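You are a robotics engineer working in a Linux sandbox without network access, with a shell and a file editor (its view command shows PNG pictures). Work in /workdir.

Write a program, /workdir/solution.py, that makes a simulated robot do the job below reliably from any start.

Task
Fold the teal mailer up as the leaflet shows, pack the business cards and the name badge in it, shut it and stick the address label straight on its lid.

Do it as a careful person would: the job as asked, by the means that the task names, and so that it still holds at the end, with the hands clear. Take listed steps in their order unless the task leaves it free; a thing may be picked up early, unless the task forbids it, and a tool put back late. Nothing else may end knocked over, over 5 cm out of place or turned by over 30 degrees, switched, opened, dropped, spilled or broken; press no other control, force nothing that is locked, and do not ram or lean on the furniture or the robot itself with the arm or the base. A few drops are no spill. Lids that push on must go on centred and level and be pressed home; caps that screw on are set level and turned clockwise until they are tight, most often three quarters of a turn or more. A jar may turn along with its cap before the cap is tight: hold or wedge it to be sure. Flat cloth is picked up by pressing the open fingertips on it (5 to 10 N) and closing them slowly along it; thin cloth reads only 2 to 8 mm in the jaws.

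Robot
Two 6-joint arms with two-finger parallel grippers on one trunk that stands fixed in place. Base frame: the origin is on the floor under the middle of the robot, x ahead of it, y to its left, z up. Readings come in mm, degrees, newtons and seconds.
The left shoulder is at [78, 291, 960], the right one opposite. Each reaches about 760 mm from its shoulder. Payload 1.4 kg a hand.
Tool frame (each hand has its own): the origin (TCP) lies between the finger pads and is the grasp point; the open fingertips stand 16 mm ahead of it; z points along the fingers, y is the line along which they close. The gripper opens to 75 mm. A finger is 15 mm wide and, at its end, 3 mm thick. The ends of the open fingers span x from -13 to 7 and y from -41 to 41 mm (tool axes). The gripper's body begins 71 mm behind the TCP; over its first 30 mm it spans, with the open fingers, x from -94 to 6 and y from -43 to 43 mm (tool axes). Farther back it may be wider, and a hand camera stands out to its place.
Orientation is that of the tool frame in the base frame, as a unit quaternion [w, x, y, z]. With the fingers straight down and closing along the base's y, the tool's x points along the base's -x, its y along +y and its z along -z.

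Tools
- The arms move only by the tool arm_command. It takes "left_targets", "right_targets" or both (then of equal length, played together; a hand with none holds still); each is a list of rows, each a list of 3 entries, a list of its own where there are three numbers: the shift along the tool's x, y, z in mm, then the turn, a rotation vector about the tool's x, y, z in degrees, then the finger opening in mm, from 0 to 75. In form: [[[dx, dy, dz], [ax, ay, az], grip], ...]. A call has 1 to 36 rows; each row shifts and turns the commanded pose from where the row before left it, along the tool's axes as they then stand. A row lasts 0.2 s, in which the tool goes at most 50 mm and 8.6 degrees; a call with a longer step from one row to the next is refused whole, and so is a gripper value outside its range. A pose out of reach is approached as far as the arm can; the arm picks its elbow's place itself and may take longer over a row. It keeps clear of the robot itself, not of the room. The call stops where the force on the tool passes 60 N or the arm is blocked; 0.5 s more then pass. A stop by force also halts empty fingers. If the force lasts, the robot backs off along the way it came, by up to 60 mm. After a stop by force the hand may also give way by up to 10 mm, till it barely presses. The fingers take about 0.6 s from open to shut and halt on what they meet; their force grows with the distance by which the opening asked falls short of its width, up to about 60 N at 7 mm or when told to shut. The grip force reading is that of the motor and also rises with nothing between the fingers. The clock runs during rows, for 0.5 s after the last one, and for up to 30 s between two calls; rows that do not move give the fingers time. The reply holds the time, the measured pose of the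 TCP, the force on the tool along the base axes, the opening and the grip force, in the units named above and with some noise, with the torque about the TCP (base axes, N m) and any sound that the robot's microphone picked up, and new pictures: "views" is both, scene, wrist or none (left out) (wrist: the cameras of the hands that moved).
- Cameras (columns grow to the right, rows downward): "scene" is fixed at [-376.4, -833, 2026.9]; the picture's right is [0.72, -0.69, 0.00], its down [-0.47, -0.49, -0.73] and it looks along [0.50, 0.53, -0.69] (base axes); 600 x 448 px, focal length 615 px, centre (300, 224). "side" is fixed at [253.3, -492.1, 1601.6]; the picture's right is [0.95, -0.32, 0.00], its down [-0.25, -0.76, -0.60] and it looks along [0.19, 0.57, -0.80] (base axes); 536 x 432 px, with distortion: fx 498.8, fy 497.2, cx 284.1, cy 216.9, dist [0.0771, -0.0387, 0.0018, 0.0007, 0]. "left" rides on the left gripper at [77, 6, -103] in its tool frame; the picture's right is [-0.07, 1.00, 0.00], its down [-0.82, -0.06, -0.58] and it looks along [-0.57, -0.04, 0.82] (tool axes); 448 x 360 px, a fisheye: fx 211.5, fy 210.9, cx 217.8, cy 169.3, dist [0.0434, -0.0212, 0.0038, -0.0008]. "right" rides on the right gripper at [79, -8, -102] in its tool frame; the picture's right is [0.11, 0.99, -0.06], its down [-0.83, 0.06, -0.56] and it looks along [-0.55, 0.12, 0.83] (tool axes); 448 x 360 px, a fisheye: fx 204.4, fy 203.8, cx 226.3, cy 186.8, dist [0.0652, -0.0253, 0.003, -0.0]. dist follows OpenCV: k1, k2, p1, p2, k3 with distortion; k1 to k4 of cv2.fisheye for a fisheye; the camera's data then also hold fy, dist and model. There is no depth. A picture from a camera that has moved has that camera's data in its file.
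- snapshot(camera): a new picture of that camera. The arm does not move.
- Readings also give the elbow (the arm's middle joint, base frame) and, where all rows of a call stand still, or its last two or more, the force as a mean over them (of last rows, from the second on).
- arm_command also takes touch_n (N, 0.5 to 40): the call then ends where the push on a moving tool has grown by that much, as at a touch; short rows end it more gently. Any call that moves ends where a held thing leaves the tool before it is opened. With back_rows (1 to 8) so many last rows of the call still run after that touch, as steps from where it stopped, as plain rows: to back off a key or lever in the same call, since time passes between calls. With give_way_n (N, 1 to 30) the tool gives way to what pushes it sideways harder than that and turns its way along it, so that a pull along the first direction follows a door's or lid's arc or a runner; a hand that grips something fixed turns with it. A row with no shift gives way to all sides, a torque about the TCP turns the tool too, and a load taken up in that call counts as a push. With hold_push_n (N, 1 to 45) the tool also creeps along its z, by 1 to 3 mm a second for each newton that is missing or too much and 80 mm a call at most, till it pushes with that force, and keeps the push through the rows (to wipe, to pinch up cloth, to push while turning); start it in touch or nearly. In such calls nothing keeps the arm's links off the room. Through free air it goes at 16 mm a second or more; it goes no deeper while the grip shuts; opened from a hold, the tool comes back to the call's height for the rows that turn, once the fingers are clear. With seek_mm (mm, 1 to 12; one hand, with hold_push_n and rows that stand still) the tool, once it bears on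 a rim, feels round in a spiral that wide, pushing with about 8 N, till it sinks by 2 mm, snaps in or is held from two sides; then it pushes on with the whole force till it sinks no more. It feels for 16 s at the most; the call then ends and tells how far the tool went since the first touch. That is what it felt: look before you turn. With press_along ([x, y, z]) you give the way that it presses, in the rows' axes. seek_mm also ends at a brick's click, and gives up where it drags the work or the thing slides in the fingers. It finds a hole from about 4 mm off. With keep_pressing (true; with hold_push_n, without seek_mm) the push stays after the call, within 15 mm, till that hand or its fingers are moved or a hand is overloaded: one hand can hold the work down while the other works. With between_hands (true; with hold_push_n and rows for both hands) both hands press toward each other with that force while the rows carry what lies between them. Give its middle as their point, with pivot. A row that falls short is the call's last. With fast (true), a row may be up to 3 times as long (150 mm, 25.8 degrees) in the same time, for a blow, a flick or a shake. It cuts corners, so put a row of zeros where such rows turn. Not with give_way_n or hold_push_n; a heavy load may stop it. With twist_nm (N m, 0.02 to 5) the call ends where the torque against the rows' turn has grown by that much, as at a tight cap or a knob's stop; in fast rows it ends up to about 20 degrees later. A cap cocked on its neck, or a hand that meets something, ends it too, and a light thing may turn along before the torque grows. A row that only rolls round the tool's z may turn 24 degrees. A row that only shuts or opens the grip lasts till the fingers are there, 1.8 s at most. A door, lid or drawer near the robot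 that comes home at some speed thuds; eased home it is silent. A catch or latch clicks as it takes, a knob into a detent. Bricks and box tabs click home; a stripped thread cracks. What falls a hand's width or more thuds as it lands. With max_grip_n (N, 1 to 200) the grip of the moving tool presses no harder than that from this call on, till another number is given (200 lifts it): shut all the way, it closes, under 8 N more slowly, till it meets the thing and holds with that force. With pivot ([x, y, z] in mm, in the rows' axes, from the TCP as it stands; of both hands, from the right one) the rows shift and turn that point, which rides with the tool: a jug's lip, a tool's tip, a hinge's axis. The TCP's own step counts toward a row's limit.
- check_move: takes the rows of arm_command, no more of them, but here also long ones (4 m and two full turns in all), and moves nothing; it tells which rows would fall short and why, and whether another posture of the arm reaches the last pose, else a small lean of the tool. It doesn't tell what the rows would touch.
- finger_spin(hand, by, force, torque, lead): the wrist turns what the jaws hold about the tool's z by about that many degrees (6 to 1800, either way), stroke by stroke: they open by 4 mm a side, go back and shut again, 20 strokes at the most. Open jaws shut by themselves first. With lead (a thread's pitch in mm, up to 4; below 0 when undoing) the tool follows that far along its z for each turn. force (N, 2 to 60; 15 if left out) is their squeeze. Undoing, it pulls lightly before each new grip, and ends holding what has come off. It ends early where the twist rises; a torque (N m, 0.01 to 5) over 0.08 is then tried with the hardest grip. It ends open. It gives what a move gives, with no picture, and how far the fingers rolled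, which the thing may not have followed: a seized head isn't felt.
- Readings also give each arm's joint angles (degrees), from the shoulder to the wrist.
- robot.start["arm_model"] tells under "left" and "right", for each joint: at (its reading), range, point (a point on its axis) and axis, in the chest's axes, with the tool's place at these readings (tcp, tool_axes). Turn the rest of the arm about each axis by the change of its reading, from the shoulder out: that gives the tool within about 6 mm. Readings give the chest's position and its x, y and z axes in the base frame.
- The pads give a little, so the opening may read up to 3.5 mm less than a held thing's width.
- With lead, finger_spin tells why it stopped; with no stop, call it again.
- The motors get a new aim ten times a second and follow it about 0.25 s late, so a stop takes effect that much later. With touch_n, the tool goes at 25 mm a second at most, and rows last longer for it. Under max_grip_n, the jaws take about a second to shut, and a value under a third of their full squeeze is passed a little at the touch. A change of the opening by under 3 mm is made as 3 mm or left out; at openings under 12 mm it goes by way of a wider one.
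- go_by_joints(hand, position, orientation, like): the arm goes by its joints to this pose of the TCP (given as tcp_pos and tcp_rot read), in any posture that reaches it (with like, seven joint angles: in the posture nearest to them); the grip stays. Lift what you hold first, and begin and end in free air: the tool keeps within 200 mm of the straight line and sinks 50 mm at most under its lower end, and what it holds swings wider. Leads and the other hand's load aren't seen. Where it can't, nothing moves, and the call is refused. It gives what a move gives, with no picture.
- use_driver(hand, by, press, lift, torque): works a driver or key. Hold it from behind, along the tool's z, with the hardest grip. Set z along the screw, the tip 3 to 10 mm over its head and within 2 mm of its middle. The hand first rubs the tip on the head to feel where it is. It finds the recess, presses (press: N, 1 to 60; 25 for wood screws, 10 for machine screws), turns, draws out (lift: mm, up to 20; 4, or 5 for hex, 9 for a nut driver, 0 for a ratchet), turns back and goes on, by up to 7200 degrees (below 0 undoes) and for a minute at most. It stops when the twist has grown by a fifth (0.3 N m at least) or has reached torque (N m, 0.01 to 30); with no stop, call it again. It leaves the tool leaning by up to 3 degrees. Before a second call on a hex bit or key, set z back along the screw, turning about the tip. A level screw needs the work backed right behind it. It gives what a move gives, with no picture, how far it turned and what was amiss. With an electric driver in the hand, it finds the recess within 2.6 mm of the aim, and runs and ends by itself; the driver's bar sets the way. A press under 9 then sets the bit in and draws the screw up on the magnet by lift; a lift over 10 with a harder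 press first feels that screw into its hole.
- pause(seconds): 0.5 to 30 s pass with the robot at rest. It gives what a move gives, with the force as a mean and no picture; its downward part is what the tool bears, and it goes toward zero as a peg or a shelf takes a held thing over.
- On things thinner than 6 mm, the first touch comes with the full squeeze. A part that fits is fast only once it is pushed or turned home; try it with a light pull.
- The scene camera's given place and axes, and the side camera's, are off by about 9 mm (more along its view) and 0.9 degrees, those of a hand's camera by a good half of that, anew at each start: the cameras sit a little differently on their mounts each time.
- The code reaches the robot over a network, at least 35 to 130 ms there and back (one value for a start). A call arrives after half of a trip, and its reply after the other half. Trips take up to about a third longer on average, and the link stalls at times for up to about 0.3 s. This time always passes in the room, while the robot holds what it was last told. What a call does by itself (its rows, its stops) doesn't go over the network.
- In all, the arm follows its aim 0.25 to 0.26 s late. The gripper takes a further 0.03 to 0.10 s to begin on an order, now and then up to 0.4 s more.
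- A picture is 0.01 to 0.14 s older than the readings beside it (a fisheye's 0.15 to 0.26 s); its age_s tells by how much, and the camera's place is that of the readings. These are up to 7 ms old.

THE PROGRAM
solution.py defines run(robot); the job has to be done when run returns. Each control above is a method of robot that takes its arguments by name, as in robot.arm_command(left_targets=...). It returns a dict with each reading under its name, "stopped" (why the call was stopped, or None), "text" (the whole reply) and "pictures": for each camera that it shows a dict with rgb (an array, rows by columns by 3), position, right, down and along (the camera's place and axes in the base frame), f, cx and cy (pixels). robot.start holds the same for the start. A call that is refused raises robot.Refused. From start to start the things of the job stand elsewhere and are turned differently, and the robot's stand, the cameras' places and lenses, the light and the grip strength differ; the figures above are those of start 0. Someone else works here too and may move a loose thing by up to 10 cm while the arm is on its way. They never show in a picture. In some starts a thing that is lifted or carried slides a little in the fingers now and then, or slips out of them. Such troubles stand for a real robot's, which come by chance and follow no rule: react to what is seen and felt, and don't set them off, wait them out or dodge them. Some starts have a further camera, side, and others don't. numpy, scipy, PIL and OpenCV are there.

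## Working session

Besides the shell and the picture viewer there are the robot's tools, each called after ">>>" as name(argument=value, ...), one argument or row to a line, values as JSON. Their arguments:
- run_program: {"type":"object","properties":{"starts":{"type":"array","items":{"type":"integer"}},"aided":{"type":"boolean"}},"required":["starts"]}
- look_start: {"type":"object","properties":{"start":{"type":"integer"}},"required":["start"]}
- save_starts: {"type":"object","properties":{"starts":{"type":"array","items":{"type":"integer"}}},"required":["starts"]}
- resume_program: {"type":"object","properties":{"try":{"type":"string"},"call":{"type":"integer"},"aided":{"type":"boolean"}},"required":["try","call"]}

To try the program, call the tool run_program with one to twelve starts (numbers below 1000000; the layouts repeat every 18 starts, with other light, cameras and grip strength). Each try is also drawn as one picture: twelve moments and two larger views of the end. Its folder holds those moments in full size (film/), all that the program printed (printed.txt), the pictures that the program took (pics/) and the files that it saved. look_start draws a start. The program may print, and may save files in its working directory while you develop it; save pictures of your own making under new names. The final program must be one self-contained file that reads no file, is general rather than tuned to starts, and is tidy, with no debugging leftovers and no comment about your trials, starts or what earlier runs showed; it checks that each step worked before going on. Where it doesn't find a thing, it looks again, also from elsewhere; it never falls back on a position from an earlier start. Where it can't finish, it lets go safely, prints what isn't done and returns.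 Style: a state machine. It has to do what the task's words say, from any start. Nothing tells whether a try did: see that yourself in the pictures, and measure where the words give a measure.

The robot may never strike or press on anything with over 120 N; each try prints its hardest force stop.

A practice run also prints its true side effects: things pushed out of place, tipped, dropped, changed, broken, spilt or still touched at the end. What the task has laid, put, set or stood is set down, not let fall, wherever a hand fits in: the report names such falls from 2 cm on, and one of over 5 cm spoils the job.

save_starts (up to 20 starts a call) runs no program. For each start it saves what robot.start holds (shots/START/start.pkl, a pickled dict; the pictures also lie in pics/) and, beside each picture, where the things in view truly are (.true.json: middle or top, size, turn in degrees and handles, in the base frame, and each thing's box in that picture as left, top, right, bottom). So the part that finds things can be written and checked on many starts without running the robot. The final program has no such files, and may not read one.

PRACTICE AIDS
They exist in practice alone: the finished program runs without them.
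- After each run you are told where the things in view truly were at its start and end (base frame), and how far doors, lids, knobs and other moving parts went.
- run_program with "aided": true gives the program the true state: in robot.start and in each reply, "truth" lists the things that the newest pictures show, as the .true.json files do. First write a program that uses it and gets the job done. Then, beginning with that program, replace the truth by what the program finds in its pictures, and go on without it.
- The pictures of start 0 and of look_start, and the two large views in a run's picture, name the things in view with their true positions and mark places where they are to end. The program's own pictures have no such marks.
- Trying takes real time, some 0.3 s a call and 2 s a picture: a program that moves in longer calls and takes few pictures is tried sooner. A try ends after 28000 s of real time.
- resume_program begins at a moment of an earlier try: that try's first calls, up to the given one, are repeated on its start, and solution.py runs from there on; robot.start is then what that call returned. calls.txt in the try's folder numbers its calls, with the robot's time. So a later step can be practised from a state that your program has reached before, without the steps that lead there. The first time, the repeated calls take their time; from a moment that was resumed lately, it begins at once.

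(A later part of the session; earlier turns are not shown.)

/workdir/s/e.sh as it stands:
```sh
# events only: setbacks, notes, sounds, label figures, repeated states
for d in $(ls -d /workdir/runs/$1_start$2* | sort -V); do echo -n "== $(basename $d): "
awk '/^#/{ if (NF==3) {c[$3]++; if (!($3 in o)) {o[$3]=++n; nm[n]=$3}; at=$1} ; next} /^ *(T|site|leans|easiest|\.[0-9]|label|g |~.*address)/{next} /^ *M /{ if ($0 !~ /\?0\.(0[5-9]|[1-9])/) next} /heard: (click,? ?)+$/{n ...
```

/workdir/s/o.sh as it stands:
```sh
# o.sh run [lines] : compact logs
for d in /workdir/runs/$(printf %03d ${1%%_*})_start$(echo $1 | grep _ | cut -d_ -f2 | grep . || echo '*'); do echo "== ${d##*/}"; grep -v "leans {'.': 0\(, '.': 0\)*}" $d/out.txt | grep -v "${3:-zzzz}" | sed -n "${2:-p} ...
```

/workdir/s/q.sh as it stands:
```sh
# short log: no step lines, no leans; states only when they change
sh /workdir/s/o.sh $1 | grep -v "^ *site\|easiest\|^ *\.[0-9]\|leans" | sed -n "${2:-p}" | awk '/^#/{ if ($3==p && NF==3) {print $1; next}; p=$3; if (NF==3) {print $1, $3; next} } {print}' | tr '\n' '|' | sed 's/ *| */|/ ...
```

>>> run_program(
  starts=[234,235,237,239,241,243,246,248,249,251],
)

```text
start 234: the program ran to its end; ended at 1684 s after 721 calls; force stops 0; side effects: none; picture: runs/138_start234/film.png
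truly, at the start (base frame, mm): teal mailer middle [529.0, 61.0, 751.0], turned 86.0 degrees; business cards middle [401.0, -236.0, 759.0], turned -143.0 degrees; teal mailer inside top [525.0, 62.0, 752.0], turned 86.0 degrees; name badge middle [709.0, -113.0, 758.0], turned -91.0 degrees; address label middle [389.0, 375.0, 825.0], turned -94.0 degrees; teal mailer left lid wing middle [354.0, -42.0, 751.0], turned to 0.0 degrees (shut 90.0, open 0.0); teal mailer left back ear middle [439.0, -56.0, 751.0], turned to 0.0 degrees (shut 90.0, open 0.0); teal mailer right lid wing middle [368.0, 186.0, 751.0], turned to 0.0 degrees (shut 90.0, open 0.0); teal mailer lid middle [363.0, 72.0, 751.0], turned to -0.0 degrees (shut 90.0, open 0.0); teal mailer tuck flap middle [283.0, 76.0, 751.0], turned to -0.0 degrees (shut 90.0, open 0.0); teal mailer left inner wall middle [517.0, -130.0, 751.0], turned to 0.0 degrees (shut 90.0, open 0.0); teal mailer left wall top middle [519.0, -100.0, 751.0], turned to 0.0 degrees (shut 90.0, open 0.0); teal mailer left outer wall middle [521.0, -68.0, 751.0], turned to -0.0 degrees (shut 90.0, open 0.0); teal mailer back wall middle [445.0, 67.0, 751.0], turned to -0.0 degrees (shut 90.0, open 0.0); teal mailer right back ear middle [454.0, 189.0, 751.0], turned to 0.0 degrees (shut 90.0, open 0.0); label feeder middle [433.0, 372.0, 787.0], turned -94.0 degrees
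truly, at the end (base frame, mm): teal mailer middle [432.0, -41.0, 751.0], turned -90.0 degrees; business cards middle [443.0, -76.0, 761.0], turned -179.0 degrees; teal mailer inside top [436.0, -41.0, 752.0], turned -90.0 degrees; name badge middle [446.0, -4.0, 760.0], turned -179.0 degrees; address label middle [431.0, -57.0, 808.0], turned -87.0 degrees; label feeder middle [433.0, 372.0, 787.0], turned -95.0 degrees; name slat middle [422.0, -433.0, 767.0], turned -90.0 degrees; name slat middle [459.0, -432.0, 767.0], turned -90.0 degrees; name slat middle [497.0, -432.0, 767.0], turned -90.0 degrees; teal mailer right wall top middle [432.0, -140.0, 809.0], turned to 95.6 degrees (shut 90.0, open 0.0); slat holder middle [516.0, -432.0, 757.0], turned -90.0 degrees; name slat middle [535.0, -432.0, 767.0], turned -90.0 degrees; teal mailer right front ear middle [401.0, -140.0, 779.0], turned to 89.5 degrees (shut 90.0, open 0.0); teal mailer right outer wall middle [433.0, -142.0, 780.0], turned to 89.6 degrees (shut 90.0, open 0.0); teal mailer right inner wall middle [432.0, -137.0, 780.0], turned to 83.7 degrees (shut 90.0, open 0.0); teal mailer right lid wing middle [432.0, -129.0, 786.0], turned to 102.9 degrees (shut 90.0, open 0.0)
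truly, parts that move: teal mailer left lid wing turns from 90 (shut) to 0 (open) degrees: 0 at the start, -9.3 to 172 on the way, 102.8 at the end; teal mailer left back ear turns from 90 (shut) to 0 (open) degrees: 0 at the start, -23.7 to 158.5 on the way, 89.5 at the end; teal mailer right lid wing turns from 90 (shut) to 0 (open) degrees: 0 at the start, -1 to 172 on the way, 102.9 at the end; teal mailer lid turns from 90 (shut) to 0 (open) degrees: -0 at the start, -15.2 to 91.5 on the way, 91.5 at the end; teal mailer tuck flap turns from 90 (shut) to 0 (open) degrees: -0 at the start, -0 to 114 on the way, 88 at the end; teal mailer left inner wall turns from 90 (shut) to 0 (open) degrees: 0 at the start, 0 to 110.2 on the way, 84.5 at the end; teal mailer left wall top turns from 90 (shut) to 0 (open) degrees: 0 at the start, 0 to 102.6 on the way, 95.5 at the end; teal mailer left outer wall turns from 90 (shut) to 0 (open) degrees: -0 at the start, -0 to 90.5 on the way, 89.6 at the end

start 235: the program ran to its end; ended at 1502 s after 640 calls; force stops 0; side effects: none; picture: runs/138_start235/film.png
truly, at the start (base frame, mm): teal mailer middle [407.0, -38.0, 754.0], turned -111.0 degrees; business cards middle [647.0, -264.0, 762.0], turned 76.0 degrees; teal mailer inside top [411.0, -40.0, 755.0], turned -111.0 degrees; name badge middle [434.0, -304.0, 761.0], turned 25.0 degrees; address label middle [601.0, 254.0, 828.0], turned -121.0 degrees; teal mailer right inner wall middle [338.0, -217.0, 754.0], turned to 0.0 degrees (shut 90.0, open 0.0); teal mailer right wall top middle [349.0, -189.0, 754.0], turned to 0.0 degrees (shut 90.0, open 0.0); teal mailer right outer wall middle [360.0, -159.0, 754.0], turned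 to 0.0 degrees (shut 90.0, open 0.0); teal mailer front wall middle [329.0, -8.0, 754.0], turned to 0.0 degrees (shut 90.0, open 0.0); teal mailer right front ear middle [286.0, -123.0, 754.0], turned to -0.0 degrees (shut 90.0, open 0.0); teal mailer left front ear middle [374.0, 106.0, 754.0], turned to -0.0 degrees (shut 90.0, open 0.0); teal mailer right back ear middle [440.0, -182.0, 754.0], turned to 0.0 degrees (shut 90.0, open 0.0); teal mailer left outer wall middle [454.0, 83.0, 754.0], turned to 0.0 degrees (shut 90.0, open 0.0); teal mailer right lid wing middle [523.0, -205.0, 754.0], turned to 0.0 degrees (shut 90.0, open 0.0); teal mailer left wall top middle [465.0, 112.0, 754.0], turned to 0.0 degrees (shut 90.0, open 0.0); teal mailer back wall middle [485.0, -68.0, 754.0], turned to -0.0 degrees (shut 90.0, open 0.0)
truly, at the end (base frame, mm): teal mailer middle [484.0, -74.0, 754.0], turned -94.0 degrees; business cards middle [486.0, -110.0, 764.0], turned -4.0 degrees; name badge middle [499.0, -37.0, 763.0], turned -4.0 degrees; address label middle [481.0, -95.0, 811.0], turned -94.0 degrees; name slat middle [347.0, -552.0, 770.0], turned -97.0 degrees; name slat middle [384.0, -556.0, 770.0], turned -97.0 degrees; name slat middle [422.0, -561.0, 770.0], turned -97.0 degrees; teal mailer right wall top middle [477.0, -172.0, 812.0], turned to 92.2 degrees (shut 90.0, open 0.0); slat holder middle [441.0, -563.0, 760.0], turned -97.0 degrees; name slat middle [460.0, -566.0, 770.0], turned -97.0 degrees; teal mailer right outer wall middle [477.0, -175.0, 783.0], turned to 89.5 degrees (shut 90.0, open 0.0); teal mailer right inner wall middle [477.0, -170.0, 783.0], turned to 87.1 degrees (shut 90.0, open 0.0); teal mailer right lid wing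 middle [477.0, -162.0, 788.0], turned to 101.8 degrees (shut 90.0, open 0.0); name slat middle [498.0, -570.0, 770.0], turned -97.0 degrees; teal mailer right back ear middle [507.0, -174.0, 781.0], turned to 89.5 degrees (shut 90.0, open 0.0); name slat middle [535.0, -575.0, 770.0], turned -97.0 degrees
truly, parts that move: teal mailer right inner wall turns from 90 (shut) to 0 (open) degrees: 0 at the start, 0 to 105.6 on the way, 87.1 at the end; teal mailer right wall top turns from 90 (shut) to 0 (open) degrees: 0 at the start, 0 to 93.7 on the way, 92.2 at the end; teal mailer right outer wall turns from 90 (shut) to 0 (open) degrees: 0 at the start, 0 to 90.5 on the way, 89.5 at the end; teal mailer front wall turns from 90 (shut) to 0 (open) degrees: 0 at the start, 0 to 147.3 on the way, 89.3 at the end; teal mailer right front ear turns from 90 (shut) to 0 (open) degrees: -0 at the start, -23 to 154.2 on the way, 89.5 at the end; teal mailer left front ear turns from 90 (shut) to 0 (open) degrees: -0 at the start, -23 to 149.8 on the way, 89.5 at the end; teal mailer right back ear turns from 90 (shut) to 0 (open) degrees: 0 at the start, -27.6 to 152.4 on the way, 89.5 at the end; teal mailer left outer wall turns from 90 (shut) to 0 (open) degrees: 0 at the start, 0 to 90.7 on the way, 89.5 at the end

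start 237: the program ran to its end; ended at 1515 s after 604 calls; force stops 0; side effects: none; picture: runs/138_start237/film.png
truly, at the start (base frame, mm): teal mailer middle [485.0, 89.0, 753.0], turned -2.0 degrees; business cards middle [444.0, -182.0, 761.0], turned 105.0 degrees; teal mailer inside top [485.0, 93.0, 754.0], turned -2.0 degrees; name badge middle [704.0, -82.0, 760.0], turned 123.0 degrees; address label middle [441.0, 427.0, 828.0], turned -68.0 degrees; teal mailer left inner wall middle [293.0, 96.0, 753.0], turned to 0.0 degrees (shut 90.0, open 0.0); teal mailer left back ear middle [365.0, 176.0, 753.0], turned to 0.0 degrees (shut 90.0, open 0.0); teal mailer left wall top middle [324.0, 95.0, 753.0], turned to 0.0 degrees (shut 90.0, open 0.0); teal mailer left outer wall middle [355.0, 93.0, 753.0], turned to -0.0 degrees (shut 90.0, open 0.0); teal mailer left lid wing middle [377.0, 261.0, 753.0], turned to 0.0 degrees (shut 90.0, open 0.0); name slat middle [458.0, -429.0, 770.0], turned -78.0 degrees; teal mailer left front ear middle [360.0, 11.0, 753.0], turned to -0.0 degrees (shut 90.0, open 0.0); name slat middle [497.0, -421.0, 770.0], turned -78.0 degrees; teal mailer back wall middle [488.0, 173.0, 753.0], turned to -0.0 degrees (shut 90.0, open 0.0); teal mailer lid middle [491.0, 256.0, 753.0], turned to -0.0 degrees (shut 90.0, open 0.0); name slat middle [536.0, -413.0, 770.0], turned -78.0 degrees
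truly, at the end (base frame, mm): teal mailer middle [455.0, 101.0, 753.0], turned -87.0 degrees; business cards middle [468.0, 67.0, 763.0], turned -177.0 degrees; teal mailer inside top [459.0, 101.0, 754.0], turned -87.0 degrees; name badge middle [469.0, 140.0, 762.0], turned -174.0 degrees; address label middle [453.0, 82.0, 811.0], turned -85.0 degrees; name slat middle [458.0, -429.0, 770.0], turned -78.0 degrees; label feeder middle [482.0, 444.0, 790.0], turned -67.0 degrees; teal mailer left wall top middle [450.0, 199.0, 811.0], turned to 96.4 degrees (shut 90.0, open 0.0); teal mailer left front ear middle [419.0, 197.0, 781.0], turned to 89.5 degrees (shut 90.0, open 0.0); name slat middle [497.0, -421.0, 770.0], turned -78.0 degrees; teal mailer left outer wall middle [450.0, 201.0, 783.0], turned to 89.6 degrees (shut 90.0, open 0.0); teal mailer left inner wall middle [450.0, 197.0, 782.0], turned to 83.4 degrees (shut 90.0, open 0.0); teal mailer left lid wing middle [450.0, 188.0, 788.0], turned to 102.7 degrees (shut 90.0, open 0.0); name slat middle [536.0, -413.0, 770.0], turned -78.0 degrees; teal mailer left back ear middle [480.0, 201.0, 781.0], turned to 89.5 degrees (shut 90.0, open 0.0); slat holder middle [556.0, -409.0, 760.0], turned -78.0 degrees
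truly, parts that move: teal mailer left inner wall turns from 90 (shut) to 0 (open) degrees: 0 at the start, 0 to 104.4 on the way, 83.4 at the end; teal mailer left back ear turns from 90 (shut) to 0 (open) degrees: 0 at the start, -17.2 to 158.3 on the way, 89.5 at the end; teal mailer left wall top turns from 90 (shut) to 0 (open) degrees: 0 at the start, -0.2 to 102.6 on the way, 96.4 at the end; teal mailer left outer wall turns from 90 (shut) to 0 (open) degrees: -0 at the start, -0 to 90.5 on the way, 89.6 at the end; teal mailer left lid wing turns from 90 (shut) to 0 (open) degrees: 0 at the start, -1.4 to 172 on the way, 102.7 at the end; teal mailer left front ear turns from 90 (shut) to 0 (open) degrees: -0 at the start, -21.3 to 151.8 on the way, 89.5 at the end; teal mailer back wall turns from 90 (shut) to 0 (open) degrees: -0 at the start, -0 to 148 on the way, 90.7 at the end; teal mailer lid turns from 90 (shut) to 0 (open) degrees: -0 at the start, -15.7 to 91.5 on the way, 91.5 at the end

start 239: the program ran to its end; ended at 1410 s after 594 calls; force stops 0; side effects: none; picture: runs/138_start239/film.png
truly, at the start (base frame, mm): teal mailer middle [428.0, 38.0, 754.0], turned -95.0 degrees; business cards middle [471.0, -292.0, 762.0], turned 172.0 degrees; teal mailer inside top [432.0, 38.0, 755.0], turned -95.0 degrees; name badge middle [328.0, -326.0, 761.0], turned 157.0 degrees; address label middle [622.0, 307.0, 828.0], turned -91.0 degrees; teal mailer left front ear middle [358.0, 168.0, 754.0], turned to -0.0 degrees (shut 90.0, open 0.0); teal mailer right inner wall middle [410.0, -153.0, 754.0], turned to 0.0 degrees (shut 90.0, open 0.0); teal mailer front wall middle [345.0, 46.0, 754.0], turned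 to 0.0 degrees (shut 90.0, open 0.0); teal mailer right wall top middle [413.0, -122.0, 754.0], turned to 0.0 degrees (shut 90.0, open 0.0); teal mailer right front ear middle [334.0, -76.0, 754.0], turned to -0.0 degrees (shut 90.0, open 0.0); teal mailer right outer wall middle [416.0, -91.0, 754.0], turned to 0.0 degrees (shut 90.0, open 0.0); teal mailer left outer wall middle [440.0, 168.0, 754.0], turned to 0.0 degrees (shut 90.0, open 0.0); teal mailer left wall top middle [443.0, 199.0, 754.0], turned to 0.0 degrees (shut 90.0, open 0.0); teal mailer left inner wall middle [446.0, 229.0, 754.0], turned to 0.0 degrees (shut 90.0, open 0.0); teal mailer right back ear middle [498.0, -92.0, 754.0], turned to 0.0 degrees (shut 90.0, open 0.0); teal mailer left back ear middle [522.0, 152.0, 754.0], turned to 0.0 degrees (shut 90.0, open 0.0)
truly, at the end (base frame, mm): teal mailer middle [490.0, -57.0, 754.0], turned -98.0 degrees; teal mailer inside top [494.0, -57.0, 755.0], turned -98.0 degrees; name badge middle [514.0, -22.0, 763.0], turned 173.0 degrees; address label middle [484.0, -75.0, 811.0], turned -98.0 degrees; name slat middle [329.0, -491.0, 770.0], turned -100.0 degrees; name slat middle [366.0, -498.0, 770.0], turned -100.0 degrees; name slat middle [403.0, -504.0, 770.0], turned -100.0 degrees; name slat middle [440.0, -510.0, 770.0], turned -100.0 degrees; slat holder middle [421.0, -507.0, 760.0], turned -100.0 degrees; name slat middle [476.0, -517.0, 770.0], turned -100.0 degrees; teal mailer right wall top middle [476.0, -155.0, 812.0], turned to 95.5 degrees (shut 90.0, open 0.0); name slat middle [513.0, -523.0, 770.0], turned -100.0 degrees; teal mailer right front ear middle [445.0, -150.0, 782.0], turned to 89.5 degrees (shut 90.0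, open 0.0); teal mailer right outer wall middle [476.0, -157.0, 783.0], turned to 89.6 degrees (shut 90.0, open 0.0); teal mailer right inner wall middle [476.0, -152.0, 783.0], turned to 83.7 degrees (shut 90.0, open 0.0); teal mailer right lid wing middle [477.0, -144.0, 789.0], turned to 102.9 degrees (shut 90.0, open 0.0)
truly, parts that move: teal mailer left front ear turns from 90 (shut) to 0 (open) degrees: -0 at the start, -22.5 to 158.4 on the way, 89.5 at the end; teal mailer right inner wall turns from 90 (shut) to 0 (open) degrees: 0 at the start, 0 to 104 on the way, 83.7 at the end; teal mailer front wall turns from 90 (shut) to 0 (open) degrees: 0 at the start, 0 to 147.1 on the way, 89.3 at the end; teal mailer right wall top turns from 90 (shut) to 0 (open) degrees: 0 at the start, 0 to 102.7 on the way, 95.5 at the end; teal mailer right front ear turns from 90 (shut) to 0 (open) degrees: -0 at the start, -22.5 to 149.9 on the way, 89.5 at the end; teal mailer right outer wall turns from 90 (shut) to 0 (open) degrees: 0 at the start, 0 to 90.5 on the way, 89.6 at the end; teal mailer left outer wall turns from 90 (shut) to 0 (open) degrees: 0 at the start, 0 to 90.5 on the way, 89.6 at the end; teal mailer left wall top turns from 90 (shut) to 0 (open) degrees: 0 at the start, -0.2 to 102.7 on the way, 96.4 at the end

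start 241: the program ran to its end; ended at 1459 s after 584 calls; force stops 0; side effects: none; picture: runs/138_start241/film.png
truly, at the start (base frame, mm): teal mailer middle [468.0, 7.0, 760.0], turned -81.0 degrees; business cards middle [363.0, -247.0, 768.0], turned -74.0 degrees; teal mailer inside top [472.0, 7.0, 761.0], turned -81.0 degrees; name badge middle [630.0, -266.0, 768.0], turned -122.0 degrees; address label middle [525.0, 267.0, 835.0], turned -57.0 degrees; teal mailer left front ear middle [368.0, 116.0, 760.0], turned to -0.0 degrees (shut 90.0, open 0.0); teal mailer left outer wall middle [448.0, 135.0, 760.0], turned to 0.0 degrees (shut 90.0, open 0.0); teal mailer left wall top middle [444.0, 166.0, 760.0], turned to 0.0 degrees (shut 90.0, open 0.0); teal mailer left inner wall middle [439.0, 197.0, 760.0], turned to 0.0 degrees (shut 90.0, open 0.0); teal mailer front wall middle [385.0, -6.0, 760.0], turned to 0.0 degrees (shut 90.0, open 0.0); teal mailer right front ear middle [405.0, -127.0, 760.0], turned to -0.0 degrees (shut 90.0, open 0.0); teal mailer left back ear middle [531.0, 140.0, 760.0], turned to 0.0 degrees (shut 90.0, open 0.0); teal mailer right wall top middle [492.0, -153.0, 760.0], turned to 0.0 degrees (shut 90.0, open 0.0); teal mailer right outer wall middle [487.0, -122.0, 760.0], turned to 0.0 degrees (shut 90.0, open 0.0); teal mailer right inner wall middle [497.0, -183.0, 760.0], turned to 0.0 degrees (shut 90.0, open 0.0); teal mailer back wall middle [551.0, 19.0, 760.0], turned to -0.0 degrees (shut 90.0, open 0.0)
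truly, at the end (base frame, mm): teal mailer middle [464.0, 42.0, 760.0], turned -87.0 degrees; business cards middle [471.0, 9.0, 770.0], turned -177.0 degrees; teal mailer inside top [468.0, 42.0, 761.0], turned -87.0 degrees; name badge middle [477.0, 81.0, 770.0], turned -177.0 degrees; address label middle [463.0, 19.0, 818.0], turned -86.0 degrees; name slat middle [428.0, -494.0, 776.0], turned -87.0 degrees; name slat middle [465.0, -492.0, 776.0], turned -87.0 degrees; name slat middle [502.0, -489.0, 776.0], turned -87.0 degrees; teal mailer left wall top middle [459.0, 140.0, 818.0], turned to 96.4 degrees (shut 90.0, open 0.0); slat holder middle [520.0, -488.0, 766.0], turned -87.0 degrees; label feeder middle [562.0, 291.0, 797.0], turned -57.0 degrees; teal mailer left front ear middle [428.0, 138.0, 788.0], turned to 89.5 degrees (shut 90.0, open 0.0); name slat middle [539.0, -487.0, 776.0], turned -87.0 degrees; teal mailer left outer wall middle [459.0, 142.0, 789.0], turned to 89.6 degrees (shut 90.0, open 0.0); teal mailer left inner wall middle [459.0, 138.0, 789.0], turned to 83.3 degrees (shut 90.0, open 0.0); teal mailer left lid wing middle [459.0, 129.0, 795.0], turned to 102.9 degrees (shut 90.0, open 0.0)
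truly, parts that move: teal mailer left front ear turns from 90 (shut) to 0 (open) degrees: -0 at the start, -18.4 to 156.9 on the way, 89.5 at the end; teal mailer left outer wall turns from 90 (shut) to 0 (open) degrees: 0 at the start, 0 to 90.5 on the way, 89.6 at the end; teal mailer left wall top turns from 90 (shut) to 0 (open) degrees: 0 at the start, -0.2 to 102.9 on the way, 96.4 at the end; teal mailer left inner wall turns from 90 (shut) to 0 (open) degrees: 0 at the start, 0 to 105 on the way, 83.3 at the end; teal mailer front wall turns from 90 (shut) to 0 (open) degrees: 0 at the start, 0 to 145.7 on the way, 89.4 at the end; teal mailer right front ear turns from 90 (shut) to 0 (open) degrees: -0 at the start, -18.4 to 148.5 on the way, 89.5 at the end; teal mailer left back ear turns from 90 (shut) to 0 (open) degrees: 0 at the start, -27.6 to 155.6 on the way, 89.5 at the end; teal mailer right wall top turns from 90 (shut) to 0 (open) degrees: 0 at the start, 0 to 100.7 on the way, 95.2 at the end

start 243: the program ran to its end; ended at 1556 s after 645 calls; force stops 0; side effects: none; picture: runs/138_start243/film.png
truly, at the start (base frame, mm): teal mailer middle [445.0, 105.0, 743.0], turned -92.0 degrees; business cards middle [576.0, -150.0, 751.0], turned 20.0 degrees; teal mailer inside top [449.0, 105.0, 744.0], turned -92.0 degrees; name badge middle [704.0, -105.0, 750.0], turned -92.0 degrees; address label middle [588.0, 427.0, 818.0], turned -109.0 degrees; teal mailer left front ear middle [367.0, 230.0, 743.0], turned to -0.0 degrees (shut 90.0, open 0.0); name slat middle [558.0, -370.0, 758.0], turned -78.0 degrees; teal mailer front wall middle [361.0, 108.0, 743.0], turned to 0.0 degrees (shut 90.0, open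 0.0); name slat middle [593.0, -363.0, 758.0], turned -78.0 degrees; teal mailer left outer wall middle [450.0, 235.0, 743.0], turned to 0.0 degrees (shut 90.0, open 0.0); teal mailer left wall top middle [451.0, 266.0, 743.0], turned to 0.0 degrees (shut 90.0, open 0.0); teal mailer left inner wall middle [452.0, 297.0, 743.0], turned to 0.0 degrees (shut 90.0, open 0.0); teal mailer right front ear middle [358.0, -15.0, 743.0], turned to -0.0 degrees (shut 90.0, open 0.0); name slat middle [628.0, -355.0, 758.0], turned -78.0 degrees; slat holder middle [645.0, -351.0, 749.0], turned -78.0 degrees; teal mailer left back ear middle [532.0, 224.0, 743.0], turned to 0.0 degrees (shut 90.0, open 0.0)
truly, at the end (base frame, mm): teal mailer middle [474.0, 120.0, 743.0], turned -92.0 degrees; business cards middle [477.0, 83.0, 753.0], turned -1.0 degrees; teal mailer inside top [478.0, 120.0, 744.0], turned -92.0 degrees; name badge middle [487.0, 159.0, 752.0], turned 179.0 degrees; address label middle [470.0, 99.0, 800.0], turned -92.0 degrees; teal mailer left wall top middle [478.0, 218.0, 801.0], turned to 95.7 degrees (shut 90.0, open 0.0); teal mailer left front ear middle [447.0, 220.0, 771.0], turned to 89.5 degrees (shut 90.0, open 0.0); teal mailer left outer wall middle [478.0, 221.0, 772.0], turned to 89.6 degrees (shut 90.0, open 0.0); teal mailer left lid wing middle [477.0, 207.0, 778.0], turned to 103.0 degrees (shut 90.0, open 0.0); teal mailer left inner wall middle [478.0, 216.0, 772.0], turned to 83.6 degrees (shut 90.0, open 0.0); teal mailer left back ear middle [509.0, 217.0, 770.0], turned to 89.5 degrees (shut 90.0, open 0.0); name slat middle [558.0, -370.0, 758.0], turned -78.0 degrees; teal mailer front wall middle [419.0, 122.0, 772.0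], turned to 89.4 degrees (shut 90.0, open 0.0); teal mailer tuck flap middle [421.0, 122.0, 771.0], turned to 88.3 degrees (shut 90.0, open 0.0); teal mailer lid middle [474.0, 120.0, 799.0], turned to 91.2 degrees (shut 90.0, open 0.0); name slat middle [593.0, -363.0, 758.0], turned -78.0 degrees
truly, parts that move: teal mailer left front ear turns from 90 (shut) to 0 (open) degrees: -0 at the start, -19.5 to 154.6 on the way, 89.5 at the end; teal mailer front wall turns from 90 (shut) to 0 (open) degrees: 0 at the start, 0 to 146.1 on the way, 89.4 at the end; teal mailer left outer wall turns from 90 (shut) to 0 (open) degrees: 0 at the start, 0 to 90.5 on the way, 89.6 at the end; teal mailer left wall top turns from 90 (shut) to 0 (open) degrees: 0 at the start, 0 to 102.9 on the way, 95.7 at the end; teal mailer left inner wall turns from 90 (shut) to 0 (open) degrees: 0 at the start, 0 to 106.3 on the way, 83.6 at the end; teal mailer right front ear turns from 90 (shut) to 0 (open) degrees: -0 at the start, -19.5 to 147 on the way, 89.5 at the end; teal mailer left back ear turns from 90 (shut) to 0 (open) degrees: 0 at the start, -22.2 to 154.2 on the way, 89.5 at the end; teal mailer right outer wall turns from 90 (shut) to 0 (open) degrees: 0 at the start, 0 to 90.5 on the way, 89.6 at the end

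start 246: the program ran to its end; ended at 1452 s after 618 calls; force stops 0; side effects: none; picture: runs/138_start246/film.png
truly, at the start (base frame, mm): teal mailer middle [423.0, -19.0, 758.0], turned -85.0 degrees; business cards middle [554.0, -256.0, 767.0], turned -146.0 degrees; teal mailer inside top [427.0, -19.0, 759.0], turned -85.0 degrees; name badge middle [410.0, -282.0, 765.0], turned 55.0 degrees; address label middle [616.0, 239.0, 833.0], turned -124.0 degrees; teal mailer right front ear middle [352.0, -148.0, 758.0], turned to -0.0 degrees (shut 90.0, open 0.0); teal mailer right wall top middle [437.0, -180.0, 758.0], turned to 0.0 degrees (shut 90.0, open 0.0); teal mailer right inner wall middle [440.0, -211.0, 758.0], turned to 0.0 degrees (shut 90.0, open 0.0); teal mailer right outer wall middle [434.0, -149.0, 758.0], turned to 0.0 degrees (shut 90.0, open 0.0); teal mailer left front ear middle [331.0, 96.0, 758.0], turned to -0.0 degrees (shut 90.0, open 0.0); teal mailer front wall middle [340.0, -26.0, 758.0], turned to 0.0 degrees (shut 90.0, open 0.0); teal mailer right back ear middle [516.0, -134.0, 758.0], turned to 0.0 degrees (shut 90.0, open 0.0); teal mailer left outer wall middle [412.0, 110.0, 758.0], turned to 0.0 degrees (shut 90.0, open 0.0); teal mailer left wall top middle [409.0, 142.0, 758.0], turned to 0.0 degrees (shut 90.0, open 0.0); teal mailer left inner wall middle [407.0, 172.0, 758.0], turned to 0.0 degrees (shut 90.0, open 0.0); teal mailer back wall middle [507.0, -12.0, 758.0], turned to -0.0 degrees (shut 90.0, open 0.0)
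truly, at the end (base frame, mm): teal mailer middle [458.0, 2.0, 758.0], turned -92.0 degrees; business cards middle [461.0, -32.0, 769.0], turned 179.0 degrees; teal mailer inside top [462.0, 2.0, 759.0], turned -92.0 degrees; name badge middle [471.0, 45.0, 767.0], turned 0.0 degrees; address label middle [452.0, -14.0, 815.0], turned -90.0 degrees; name slat middle [331.0, -508.0, 774.0], turned -96.0 degrees; name slat middle [369.0, -512.0, 774.0], turned -96.0 degrees; name slat middle [407.0, -516.0, 774.0], turned -96.0 degrees; slat holder middle [426.0, -519.0, 764.0], turned -96.0 degrees; name slat middle [444.0, -521.0, 774.0], turned -96.0 degrees; name slat middle [482.0, -525.0, 774.0], turned -96.0 degrees; name slat middle [520.0, -529.0, 774.0], turned -96.0 degrees; teal mailer left wall top middle [460.0, 101.0, 816.0], turned to 96.4 degrees (shut 90.0, open 0.0); teal mailer right wall top middle [455.0, -96.0, 816.0], turned to 95.6 degrees (shut 90.0, open 0.0); teal mailer left front ear middle [429.0, 102.0, 786.0], turned to 89.5 degrees (shut 90.0, open 0.0); teal mailer right front ear middle [424.0, -95.0, 786.0], turned to 89.5 degrees (shut 90.0, open 0.0)
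truly, parts that move: teal mailer right front ear turns from 90 (shut) to 0 (open) degrees: -0 at the start, -19.7 to 148.2 on the way, 89.5 at the end; teal mailer right wall top turns from 90 (shut) to 0 (open) degrees: 0 at the start, 0 to 96.8 on the way, 95.6 at the end; teal mailer right inner wall turns from 90 (shut) to 0 (open) degrees: 0 at the start, 0 to 106.7 on the way, 83.7 at the end; teal mailer right outer wall turns from 90 (shut) to 0 (open) degrees: 0 at the start, 0 to 90.5 on the way, 89.6 at the end; teal mailer left front ear turns from 90 (shut) to 0 (open) degrees: -0 at the start, -19.7 to 158.1 on the way, 89.5 at the end; teal mailer front wall turns from 90 (shut) to 0 (open) degrees: 0 at the start, 0 to 146.2 on the way, 89.5 at the end; teal mailer right back ear turns from 90 (shut) to 0 (open) degrees: 0 at the start, -31.8 to 159.1 on the way, 89.5 at the end; teal mailer left outer wall turns from 90 (shut) to 0 (open) degrees: 0 at the start, -0.3 to 90.5 on the way, 89.6 at the end

start 248: the program ran to its end; ended at 1496 s after 631 calls; force stops 0; side effects: none; picture: runs/138_start248/film.png
truly, at the start (base frame, mm): teal mailer middle [430.0, 113.0, 756.0], turned -64.0 degrees; business cards middle [660.0, -127.0, 764.0], turned -126.0 degrees; teal mailer inside top [433.0, 115.0, 757.0], turned -64.0 degrees; name badge middle [467.0, -204.0, 764.0], turned 119.0 degrees; address label middle [570.0, 458.0, 831.0], turned -102.0 degrees; teal mailer right front ear middle [409.0, -33.0, 756.0], turned to -0.0 degrees (shut 90.0, open 0.0); teal mailer front wall middle [354.0, 77.0, 756.0], turned to 0.0 degrees (shut 90.0, open 0.0); teal mailer left front ear middle [302.0, 188.0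, 756.0], turned to -0.0 degrees (shut 90.0, open 0.0); teal mailer left outer wall middle [373.0, 230.0, 756.0], turned to 0.0 degrees (shut 90.0, open 0.0); teal mailer left wall top middle [360.0, 258.0, 756.0], turned to 0.0 degrees (shut 90.0, open 0.0); teal mailer left inner wall middle [346.0, 286.0, 756.0], turned to 0.0 degrees (shut 90.0, open 0.0); teal mailer right outer wall middle [486.0, -4.0, 756.0], turned to 0.0 degrees (shut 90.0, open 0.0); teal mailer right wall top middle [500.0, -32.0, 756.0], turned to 0.0 degrees (shut 90.0, open 0.0); teal mailer right inner wall middle [513.0, -60.0, 756.0], turned to 0.0 degrees (shut 90.0, open 0.0); teal mailer left back ear middle [451.0, 259.0, 756.0], turned to 0.0 degrees (shut 90.0, open 0.0); teal mailer back wall middle [505.0, 149.0, 756.0], turned to -0.0 degrees (shut 90.0, open 0.0)
truly, at the end (base frame, mm): teal mailer middle [452.0, 52.0, 756.0], turned -83.0 degrees; business cards middle [463.0, 16.0, 766.0], turned -173.0 degrees; teal mailer inside top [456.0, 52.0, 757.0], turned -83.0 degrees; name badge middle [462.0, 90.0, 766.0], turned -173.0 degrees; address label middle [454.0, 33.0, 814.0], turned -81.0 degrees; teal mailer left wall top middle [441.0, 150.0, 814.0], turned to 95.8 degrees (shut 90.0, open 0.0); name slat middle [533.0, -349.0, 774.0], turned -76.0 degrees; teal mailer left front ear middle [410.0, 146.0, 784.0], turned to 89.5 degrees (shut 90.0, open 0.0); teal mailer left outer wall middle [440.0, 152.0, 786.0], turned to 89.6 degrees (shut 90.0, open 0.0); teal mailer left inner wall middle [441.0, 147.0, 786.0], turned to 83.5 degrees (shut 90.0, open 0.0); teal mailer left lid wing middle [442.0, 139.0, 791.0], turned to 102.8 degrees (shut 90.0, open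 0.0); teal mailer left back ear middle [471.0, 154.0, 784.0], turned to 89.5 degrees (shut 90.0, open 0.0); name slat middle [572.0, -339.0, 774.0], turned -76.0 degrees; label feeder middle [613.0, 450.0, 793.0], turned -102.0 degrees; name slat middle [611.0, -329.0, 774.0], turned -76.0 degrees; teal mailer lid middle [453.0, 52.0, 812.0], turned to 91.5 degrees (shut 90.0, open 0.0)
truly, parts that move: teal mailer right front ear turns from 90 (shut) to 0 (open) degrees: -0 at the start, -17.2 to 143.6 on the way, 89.5 at the end; teal mailer front wall turns from 90 (shut) to 0 (open) degrees: 0 at the start, 0 to 145.3 on the way, 89.4 at the end; teal mailer left front ear turns from 90 (shut) to 0 (open) degrees: -0 at the start, -17.2 to 157.4 on the way, 89.5 at the end; teal mailer left outer wall turns from 90 (shut) to 0 (open) degrees: 0 at the start, 0 to 90.5 on the way, 89.6 at the end; teal mailer left wall top turns from 90 (shut) to 0 (open) degrees: 0 at the start, -0.2 to 102.8 on the way, 95.8 at the end; teal mailer left inner wall turns from 90 (shut) to 0 (open) degrees: 0 at the start, 0 to 105.1 on the way, 83.5 at the end; teal mailer right outer wall turns from 90 (shut) to 0 (open) degrees: 0 at the start, 0 to 90.5 on the way, 89.6 at the end; teal mailer right wall top turns from 90 (shut) to 0 (open) degrees: 0 at the start, 0 to 102.7 on the way, 95.7 at the end

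start 249: the program ran to its end; ended at 1370 s after 581 calls; force stops 0; side effects: none; picture: runs/138_start249/film.png
truly, at the start (base frame, mm): teal mailer middle [376.0, -91.0, 743.0], turned -120.0 degrees; business cards middle [537.0, -317.0, 752.0], turned 100.0 degrees; teal mailer inside top [379.0, -93.0, 744.0], turned -120.0 degrees; name badge middle [382.0, -400.0, 750.0], turned 74.0 degrees; address label middle [638.0, 219.0, 818.0], turned -99.0 degrees; teal mailer front wall middle [304.0, -49.0, 743.0], turned to -0.0 degrees (shut 90.0, open 0.0); teal mailer left front ear middle [367.0, 56.0, 743.0], turned to -0.0 degrees (shut 90.0, open 0.0); teal mailer right wall top middle [295.0, -231.0, 743.0], turned to -0.0 degrees (shut 90.0, open 0.0); teal mailer right inner wall middle [279.0, -257.0, 743.0], turned to -0.0 degrees (shut 90.0, open 0.0); teal mailer right outer wall middle [310.0, -204.0, 743.0], turned to 0.0 degrees (shut 90.0, open 0.0); teal mailer right back ear middle [385.0, -239.0, 743.0], turned to 0.0 degrees (shut 90.0, open 0.0); teal mailer right front ear middle [243.0, -156.0, 743.0], turned to 0.0 degrees (shut 90.0, open 0.0); teal mailer left outer wall middle [441.0, 21.0, 743.0], turned to -0.0 degrees (shut 90.0, open 0.0); teal mailer right lid wing middle [464.0, -275.0, 743.0], turned to 0.0 degrees (shut 90.0, open 0.0); teal mailer left wall top middle [457.0, 48.0, 743.0], turned to -0.0 degrees (shut 90.0, open 0.0); teal mailer back wall middle [448.0, -134.0, 743.0], turned to -0.0 degrees (shut 90.0, open 0.0)
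truly, at the end (base frame, mm): teal mailer middle [493.0, 89.0, 743.0], turned -89.0 degrees; business cards middle [498.0, 58.0, 753.0], turned -179.0 degrees; teal mailer inside top [497.0, 90.0, 744.0], turned -89.0 degrees; address label middle [495.0, 69.0, 801.0], turned -89.0 degrees; teal mailer left wall top middle [491.0, 188.0, 801.0], turned to 95.6 degrees (shut 90.0, open 0.0); teal mailer left front ear middle [460.0, 188.0, 771.0], turned to 89.5 degrees (shut 90.0, open 0.0); name slat middle [276.0, -596.0, 758.0], turned -100.0 degrees; name slat middle [312.0, -602.0, 758.0], turned -100.0 degrees; teal mailer left outer wall middle [491.0, 190.0, 772.0], turned to 89.6 degrees (shut 90.0, open 0.0); name slat middle [347.0, -609.0, 758.0], turned -100.0 degrees; teal mailer left inner wall middle [491.0, 186.0, 772.0], turned to 84.3 degrees (shut 90.0, open 0.0); teal mailer left lid wing middle [491.0, 177.0, 778.0], turned to 103.0 degrees (shut 90.0, open 0.0); name slat middle [383.0, -615.0, 758.0], turned -100.0 degrees; slat holder middle [365.0, -612.0, 749.0], turned -100.0 degrees; teal mailer left back ear middle [522.0, 189.0, 770.0], turned to 89.5 degrees (shut 90.0, open 0.0); name slat middle [418.0, -622.0, 758.0], turned -100.0 degrees
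truly, parts that move: teal mailer front wall turns from 90 (shut) to 0 (open) degrees: -0 at the start, -0 to 147.8 on the way, 89.4 at the end; teal mailer left front ear turns from 90 (shut) to 0 (open) degrees: -0 at the start, -24.2 to 145.1 on the way, 89.5 at the end; teal mailer right wall top turns from 90 (shut) to 0 (open) degrees: -0 at the start, -0 to 102.8 on the way, 95.6 at the end; teal mailer right inner wall turns from 90 (shut) to 0 (open) degrees: -0 at the start, -0 to 106.2 on the way, 83.7 at the end; teal mailer right outer wall turns from 90 (shut) to 0 (open) degrees: 0 at the start, 0 to 90.5 on the way, 89.6 at the end; teal mailer right back ear turns from 90 (shut) to 0 (open) degrees: 0 at the start, -21.6 to 153.7 on the way, 89.5 at the end; teal mailer right front ear turns from 90 (shut) to 0 (open) degrees: 0 at the start, -11 to 153.4 on the way, 89.5 at the end; teal mailer left outer wall turns from 90 (shut) to 0 (open) degrees: -0 at the start, -0 to 90.5 on the way, 89.6 at the end

start 251: the program ran to its end; ended at 1522 s after 651 calls; force stops 0; side effects: post badge broken; picture: runs/138_start251/film.png
truly, at the start (base frame, mm): teal mailer middle [468.0, -238.0, 748.0], turned -114.0 degrees; business cards middle [374.0, -532.0, 756.0], turned 155.0 degrees; teal mailer inside top [471.0, -239.0, 749.0], turned -114.0 degrees; name badge middle [618.0, -515.0, 755.0], turned 102.0 degrees; address label middle [693.0, 32.0, 822.0], turned -90.0 degrees; teal mailer right inner wall middle [389.0, -413.0, 748.0], turned to 0.0 degrees (shut 90.0, open 0.0); teal mailer right wall top middle [402.0, -385.0, 748.0], turned to 0.0 degrees (shut 90.0, open 0.0); teal mailer right front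 ear middle [342.0, -316.0, 748.0], turned to -0.0 degrees (shut 90.0, open 0.0); teal mailer right outer wall middle [415.0, -356.0, 748.0], turned to 0.0 degrees (shut 90.0, open 0.0); teal mailer left front ear middle [443.0, -92.0, 748.0], turned to -0.0 degrees (shut 90.0, open 0.0); teal mailer front wall middle [391.0, -203.0, 748.0], turned to 0.0 degrees (shut 90.0, open 0.0); teal mailer right back ear middle [493.0, -383.0, 748.0], turned to 0.0 degrees (shut 90.0, open 0.0); teal mailer left outer wall middle [521.0, -119.0, 748.0], turned to 0.0 degrees (shut 90.0, open 0.0); teal mailer left wall top middle [534.0, -90.0, 748.0], turned to 0.0 degrees (shut 90.0, open 0.0); teal mailer left inner wall middle [546.0, -62.0, 748.0], turned to 0.0 degrees (shut 90.0, open 0.0); teal mailer right lid wing middle [575.0, -411.0, 748.0], turned to 0.0 degrees (shut 90.0, open 0.0)
truly, at the end (base frame, mm): teal mailer middle [483.0, -135.0, 748.0], turned -75.0 degrees; business cards middle [491.0, -171.0, 758.0], turned -166.0 degrees; teal mailer inside top [487.0, -134.0, 749.0], turned -75.0 degrees; name badge middle [482.0, -100.0, 757.0], turned -166.0 degrees; address label middle [490.0, -149.0, 805.0], turned -73.0 degrees; teal mailer right wall top middle [508.0, -231.0, 806.0], turned to 95.6 degrees (shut 90.0, open 0.0); teal mailer right front ear middle [478.0, -238.0, 775.0], turned to 89.5 degrees (shut 90.0, open 0.0); teal mailer right lid wing middle [505.0, -220.0, 783.0], turned to 102.9 degrees (shut 90.0, open 0.0); teal mailer right outer wall middle [509.0, -233.0, 777.0], turned to 89.6 degrees (shut 90.0, open 0.0); teal mailer right inner wall middle [508.0, -228.0, 777.0], turned to 83.7 degrees (shut 90.0, open 0.0); teal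 mailer front wall middle [430.0, -149.0, 776.0], turned to 89.4 degrees (shut 90.0, open 0.0); teal mailer tuck flap middle [432.0, -149.0, 776.0], turned to 88.0 degrees (shut 90.0, open 0.0); teal mailer lid middle [484.0, -135.0, 804.0], turned to 91.5 degrees (shut 90.0, open 0.0); teal mailer right back ear middle [538.0, -223.0, 775.0], turned to 89.5 degrees (shut 90.0, open 0.0); name slat middle [343.0, -701.0, 764.0], turned -105.0 degrees; teal mailer back wall middle [536.0, -121.0, 777.0], turned to 90.7 degrees (shut 90.0, open 0.0)
truly, parts that move: teal mailer right inner wall turns from 90 (shut) to 0 (open) degrees: 0 at the start, 0 to 104.4 on the way, 83.7 at the end; teal mailer right wall top turns from 90 (shut) to 0 (open) degrees: 0 at the start, 0 to 103 on the way, 95.6 at the end; teal mailer right front ear turns from 90 (shut) to 0 (open) degrees: -0 at the start, -1.5 to 150.8 on the way, 89.5 at the end; teal mailer right outer wall turns from 90 (shut) to 0 (open) degrees: 0 at the start, 0 to 90.5 on the way, 89.6 at the end; teal mailer left front ear turns from 90 (shut) to 0 (open) degrees: -0 at the start, -12.5 to 167.7 on the way, 89.5 at the end; teal mailer front wall turns from 90 (shut) to 0 (open) degrees: 0 at the start, 0 to 144 on the way, 89.4 at the end; teal mailer right back ear turns from 90 (shut) to 0 (open) degrees: 0 at the start, -27.6 to 156.6 on the way, 89.5 at the end; teal mailer left outer wall turns from 90 (shut) to 0 (open) degrees: 0 at the start, -0.1 to 90.5 on the way, 89.6 at the end
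```

```bash
cd /workdir/s; sh e.sh 138 '' 700; echo; sh q.sh 138_251 '1,$p' 3500; cat /workdir/runs/138_start251/printed.txt | head
```

```text
== 138_start234: grasp 0.8 52.7 9.5|aside business cards [ 560. -260.  769.] 10.9 49.8|rake 38.3 [ 707.9 -114.3  767. ] -1.3 -107.0|rake 2.1 [ 604.9 -118.1  767.1] -2.3 -107.0|grasp 0.8 35.6 9.6|aside name badge [ 380. -620.  767.] 13.9 41.1|grasp 0.8 52.6 11.5|grasp 1.2 35.6 11.3|held 1 0.94 [ 2.  -6.2  2.3] [-1.1  0.4 -6.8]|askew 2.7 [14.2 -0.1 60.2]| sur1 out5 fro2 bac3 ear5 sid4 pac5 win3 fla2 shu2 lid1 lab2 lab1 lab1 ins1
== 138_start235: rake 2.2 [ 642.6 -262.5  770.7] -14.2 -107.0|grasp 0.8 56.8 10.4|aside business cards [ 515.  -395.   770.7] 3.6 51.5|#344 fold_sides: the left hand does not hold what it should|grasp 0.4 56.8 5.9|grasp 0.4 36.6 9.9|#489 shut: something holds the right hand back|held 1 0.92 [0.2 0.9 1.5] [ 1.4 -1.9 -0.5]|askew 0.6 [19.9 -0.8 60.2]| sur1 out3 fro2 bac3 ear3 sid4 pac5 win3 fla2 shu3 lid1 lab2 lab1 lab1 ins1
== 138_start237: grasp 0.4 52.4 49.1|aside business cards [ 485. -620.  771.] 12.7 48.1|!#380 stop row 3 (right hand): the held thing left the tool|grasp 0.4 52.4 48.5|rake 38.6 [701.8 -79.  768.7] 32.4 -107.0|rake 1.5 [ 613.5 -135.8  768.6] 33.2 -107.0|grasp 0.8 32.8 8.0|aside name badge [ 485. -245.  769.] 7.9 56.5|grasp 0.4 33.0 6.4|held 1 0.92 [-0.9  1.4  0.8] [ 1.4 -1.4  1.9]|askew 2.4 [20.  -2.  59.6]| sur1 out3 fro2 bac3 ear3 sid4 pac6 win3 fla2 shu2 lid1 lab2 lab1 lab1 ins1
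== 138_start239: !#266 stop row 1 (right hand): the held thing left the tool|grasp 0.8 53.5 57.0|aside business cards [ 485.  -350.   771.9] 3.8 52.9|!#371 stop row 3 (right hand): the held thing left the tool|grasp 0.8 53.5 56.7|grasp 1.6 32.7 7.0|aside name badge [ 485.  -350.   769.9] 3.7 54.0|grasp 0.8 32.7 5.4|held 1 0.94 [1.1 3.1 1.2] [ 2.  -1.2  0.2]|askew 0.3 [16.5 -2.9 60. ]| sur1 out3 fro2 bac3 ear3 sid4 pac6 win3 fla2 shu2 lid1 lab2 lab1 lab1 ins1
== 138_start241: grasp 0.4 58.6 8.5|aside business cards [ 485.  -320.   777.4] 5.0 53.5|#204 fold_back: the name badge moved|!#226 stop row 2 (right hand): the held thing left the tool|grasp 0.8 38.0 3.5|aside name badge [ 635.  -335.   775.4] 12.1 46.6|grasp 0.4 58.5 9.5|grasp 0.8 38.0 2.4|held 1 0.92 [1.5 8.6 2.9] [ 3.2 -1.4  2.4]|askew 1.2 [21.4 -1.3 60.7]| sur1 out3 fro2 bac4 ear3 sid3 pac5 win3 fla2 shu2 lid1 lab2 lab1 lab1 ins1
== 138_start243: grasp 0.4 51.9 5.1|aside business cards [ 515.  -215.   760.2] 10.6 51.7|grasp 0.4 51.9 4.6|aside business cards [ 560.  -560.   760.2] 11.9 47.4|rake 33.5 [ 699.3 -112.6  758.2] -2.5 -107.0|grasp 0.4 36.4 8.0|aside name badge [ 485.  -230.   758.2] 8.5 53.3|#232 fold_back: the left hand does not hold what it should|rake 0.0 [ 483.9 -231.4  758.3] -170.7 -57.0|grasp 0.4 36.1 10.7|aside name badge [ 605.  -200.   758.2] 15.3 50.0|grasp 1.2 51.8 10.1|!#487 stop row 3 (right hand): the held thing left the tool|grasp 0.8 34.0 41.1|held 1 0.91 [2.1 2.3 2.4] [ 2.1 -1.6  1.7]|askew 0.9 [19.9 -5.2 59.6]| sur1 out4 fro2 bac4 ear3 sid4 pac5 win3 fla2 shu2 lid1 lab2 lab1 lab1 ins1
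== 138_start246: grasp 0.4 34.8 3.1|aside name badge [ 455.  -350.   773.3] 5.4 50.8|grasp 0.4 58.2 6.6|aside business cards [ 590.  -365.   775.3] 7.2 53.5|grasp 0.8 58.0 12.1|grasp 0.4 34.8 3.6|held 1 0.94 [5.8 0.6 3.3] [ 1.9 -1.2 -0.6]|askew 0.9 [15.1 -7.4 60.4]| sur1 out4 fro2 bac3 ear3 sid3 pac5 win3 fla2 shu2 lid1 lab2 lab1 lab1 ins1
== 138_start248: grasp 0.4 37.6 7.9|aside name badge [ 485.  -200.   771.9] 29.6 29.3|rake 10.2 [ 654.  -127.6  773.8] 3.1 -107.0|grasp 0.4 52.0 5.7|aside business cards [ 590.  -185.   773.9] 44.9 23.3|rake 12.0 [ 592.1 -186.4  773.7] -58.4 -57.0|grasp 0.4 51.6 49.1|aside business cards [ 590.  -110.   773.9] 20.0 48.0|grasp 0.4 52.0 7.5|grasp 0.4 37.6 7.4|held 1 0.92 [4.6 1.4 2.5] [ 1.5 -1.  -0.8]|askew 2.1 [18.7 -0.3 60. ]| sur1 out3 fro2 bac3 ear3 sid4 pac6 win3 fla2 shu2 lid1 lab2 lab1 lab1 ins1
== 138_start249: grasp 0.8 54.5 10.6|aside business cards [ 500.  -440.   761.2] 1.3 60.8|grasp 0.4 54.5 10.3|grasp 0.8 35.5 9.6|!#499 stop row 1 (left hand): the held thing left the tool|held 1 0.92 [2.1 2.1 1. ] [ 0.3 -0.5 -0.5]|askew 1.1 [20.1  1.3 60.1]| sur1 out3 fro2 bac3 ear3 sid4 pac5 win3 fla2 shu2 lid1 lab2 lab1 lab1 ins1
== 138_start251: !#215 stop row 3 (right hand): the held thing left the tool heard: crack|grasp 3.6 35.2 3.2|aside name badge [ 515.  -530.   763.5] 7.1 52.1|grasp 0.8 59.0 12.0|grasp 0.8 35.2 4.3|!#569 stop row 2 (right hand): the held thing left the tool|held 1 0.91 [-4.1 -0.8  0.8] [-0.2 -0.6 -3.5]|askew 2.7 [ 9.8  4.9 60.7]| sur1 out3 fro2 bac3 ear4 sid4 pac5 win3 fla2 shu2 lid1 lab2 lab1 lab1 ins1

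== 138_start251|#0 survey|M 457,-236/-114 edge [472.9 264.3 747.5] -14.8|#144 lay_out_blank|M 434,-137/-97|#161|M 435,-139/-97 fr=69|#177|#177 fold_front|M 427,-191/-105|M 427,-188/-105 fr=86|#202|#202 fold_back|g 38.8 0.0|!#215 stop row 3 (right hand): the held thing left the tool heard: crack|g 37.6 0.0|g 38.6 0.1|g 35.6 0.1|g 35.6 0.0|g 35.6 0.0|g 35.6 0.0|g 35.6 0.1|g 35.2 2.6|grasp 3.6 35.2 3.2|aside name badge [ 515 -530 763.5] 7.1 52.1|M 425,-174/-104 ba=40|#265|M 425,-174/-104 ba=90 lbe=-13 rbe=-14|#281|#281 fold_ears|M 420,-175/-104 ba=80 lfe=81 lbe=94|#301|M 418,-174/-104 lfe=100|#315|M 468,-50/-98|M 469,-51/-97 rfe=98 rbe=92|#344|#344 fold_sides|M 469,-51/-97 ba=91|#357|!#377 heard: click, click|M 475,-46/-101 fr=90 ro=90 rt=91 ri=93|#385|!#405 heard: click, click|M 467,-60/-100 lo=91 lt=92 li=92 rfe=90|#413|#413 pack|g 60.0 0.2|g 59.0 11.8|grasp 0.8 59.0 12.0|M 467,-62/-100 lfe=90 lbe=90 lt=88|M 466,-61/-98|#439|#442|g 35.2 1.2|g 35.2 3.8|grasp 0.8 35.2 4.3|M 467,-64/-99|M 466,-62/-98|#469|#472|#472 fold_wings|M 468,-62/-99 lw=99|#488|M 481,-50/-91|M 480,-50/-91 rw=100|#513|#513 fold_flap|M 492,-63/-92 fl=50|#530|#530 shut|M 452,-141/-82|!#569 stop row 2 (right hand): the held thing left the tool|M 441,-141/-76 LID=85 fl=91|#583|#583 press_lid|#583 take_label|label 22.4 40 -15 1 [ 79.7 1276.6] 0.7|M 473,-137/-77|#594|label 7.5 0 -30 -1 [ 0 1683.7] 0.0|#603 stick_label|M 474,-133/-76 LID=76|held 1 0.91 [-4.1 -0.8 0.8] [-0.2 -0.6 -3.5]|#621 press_label|#643 inspect|M 472,-137/-76 LID=85|askew 2.7 [ 9.8 4.9 60.7]|#651 t1522 real 1858 cpu 80 MB 293|
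```

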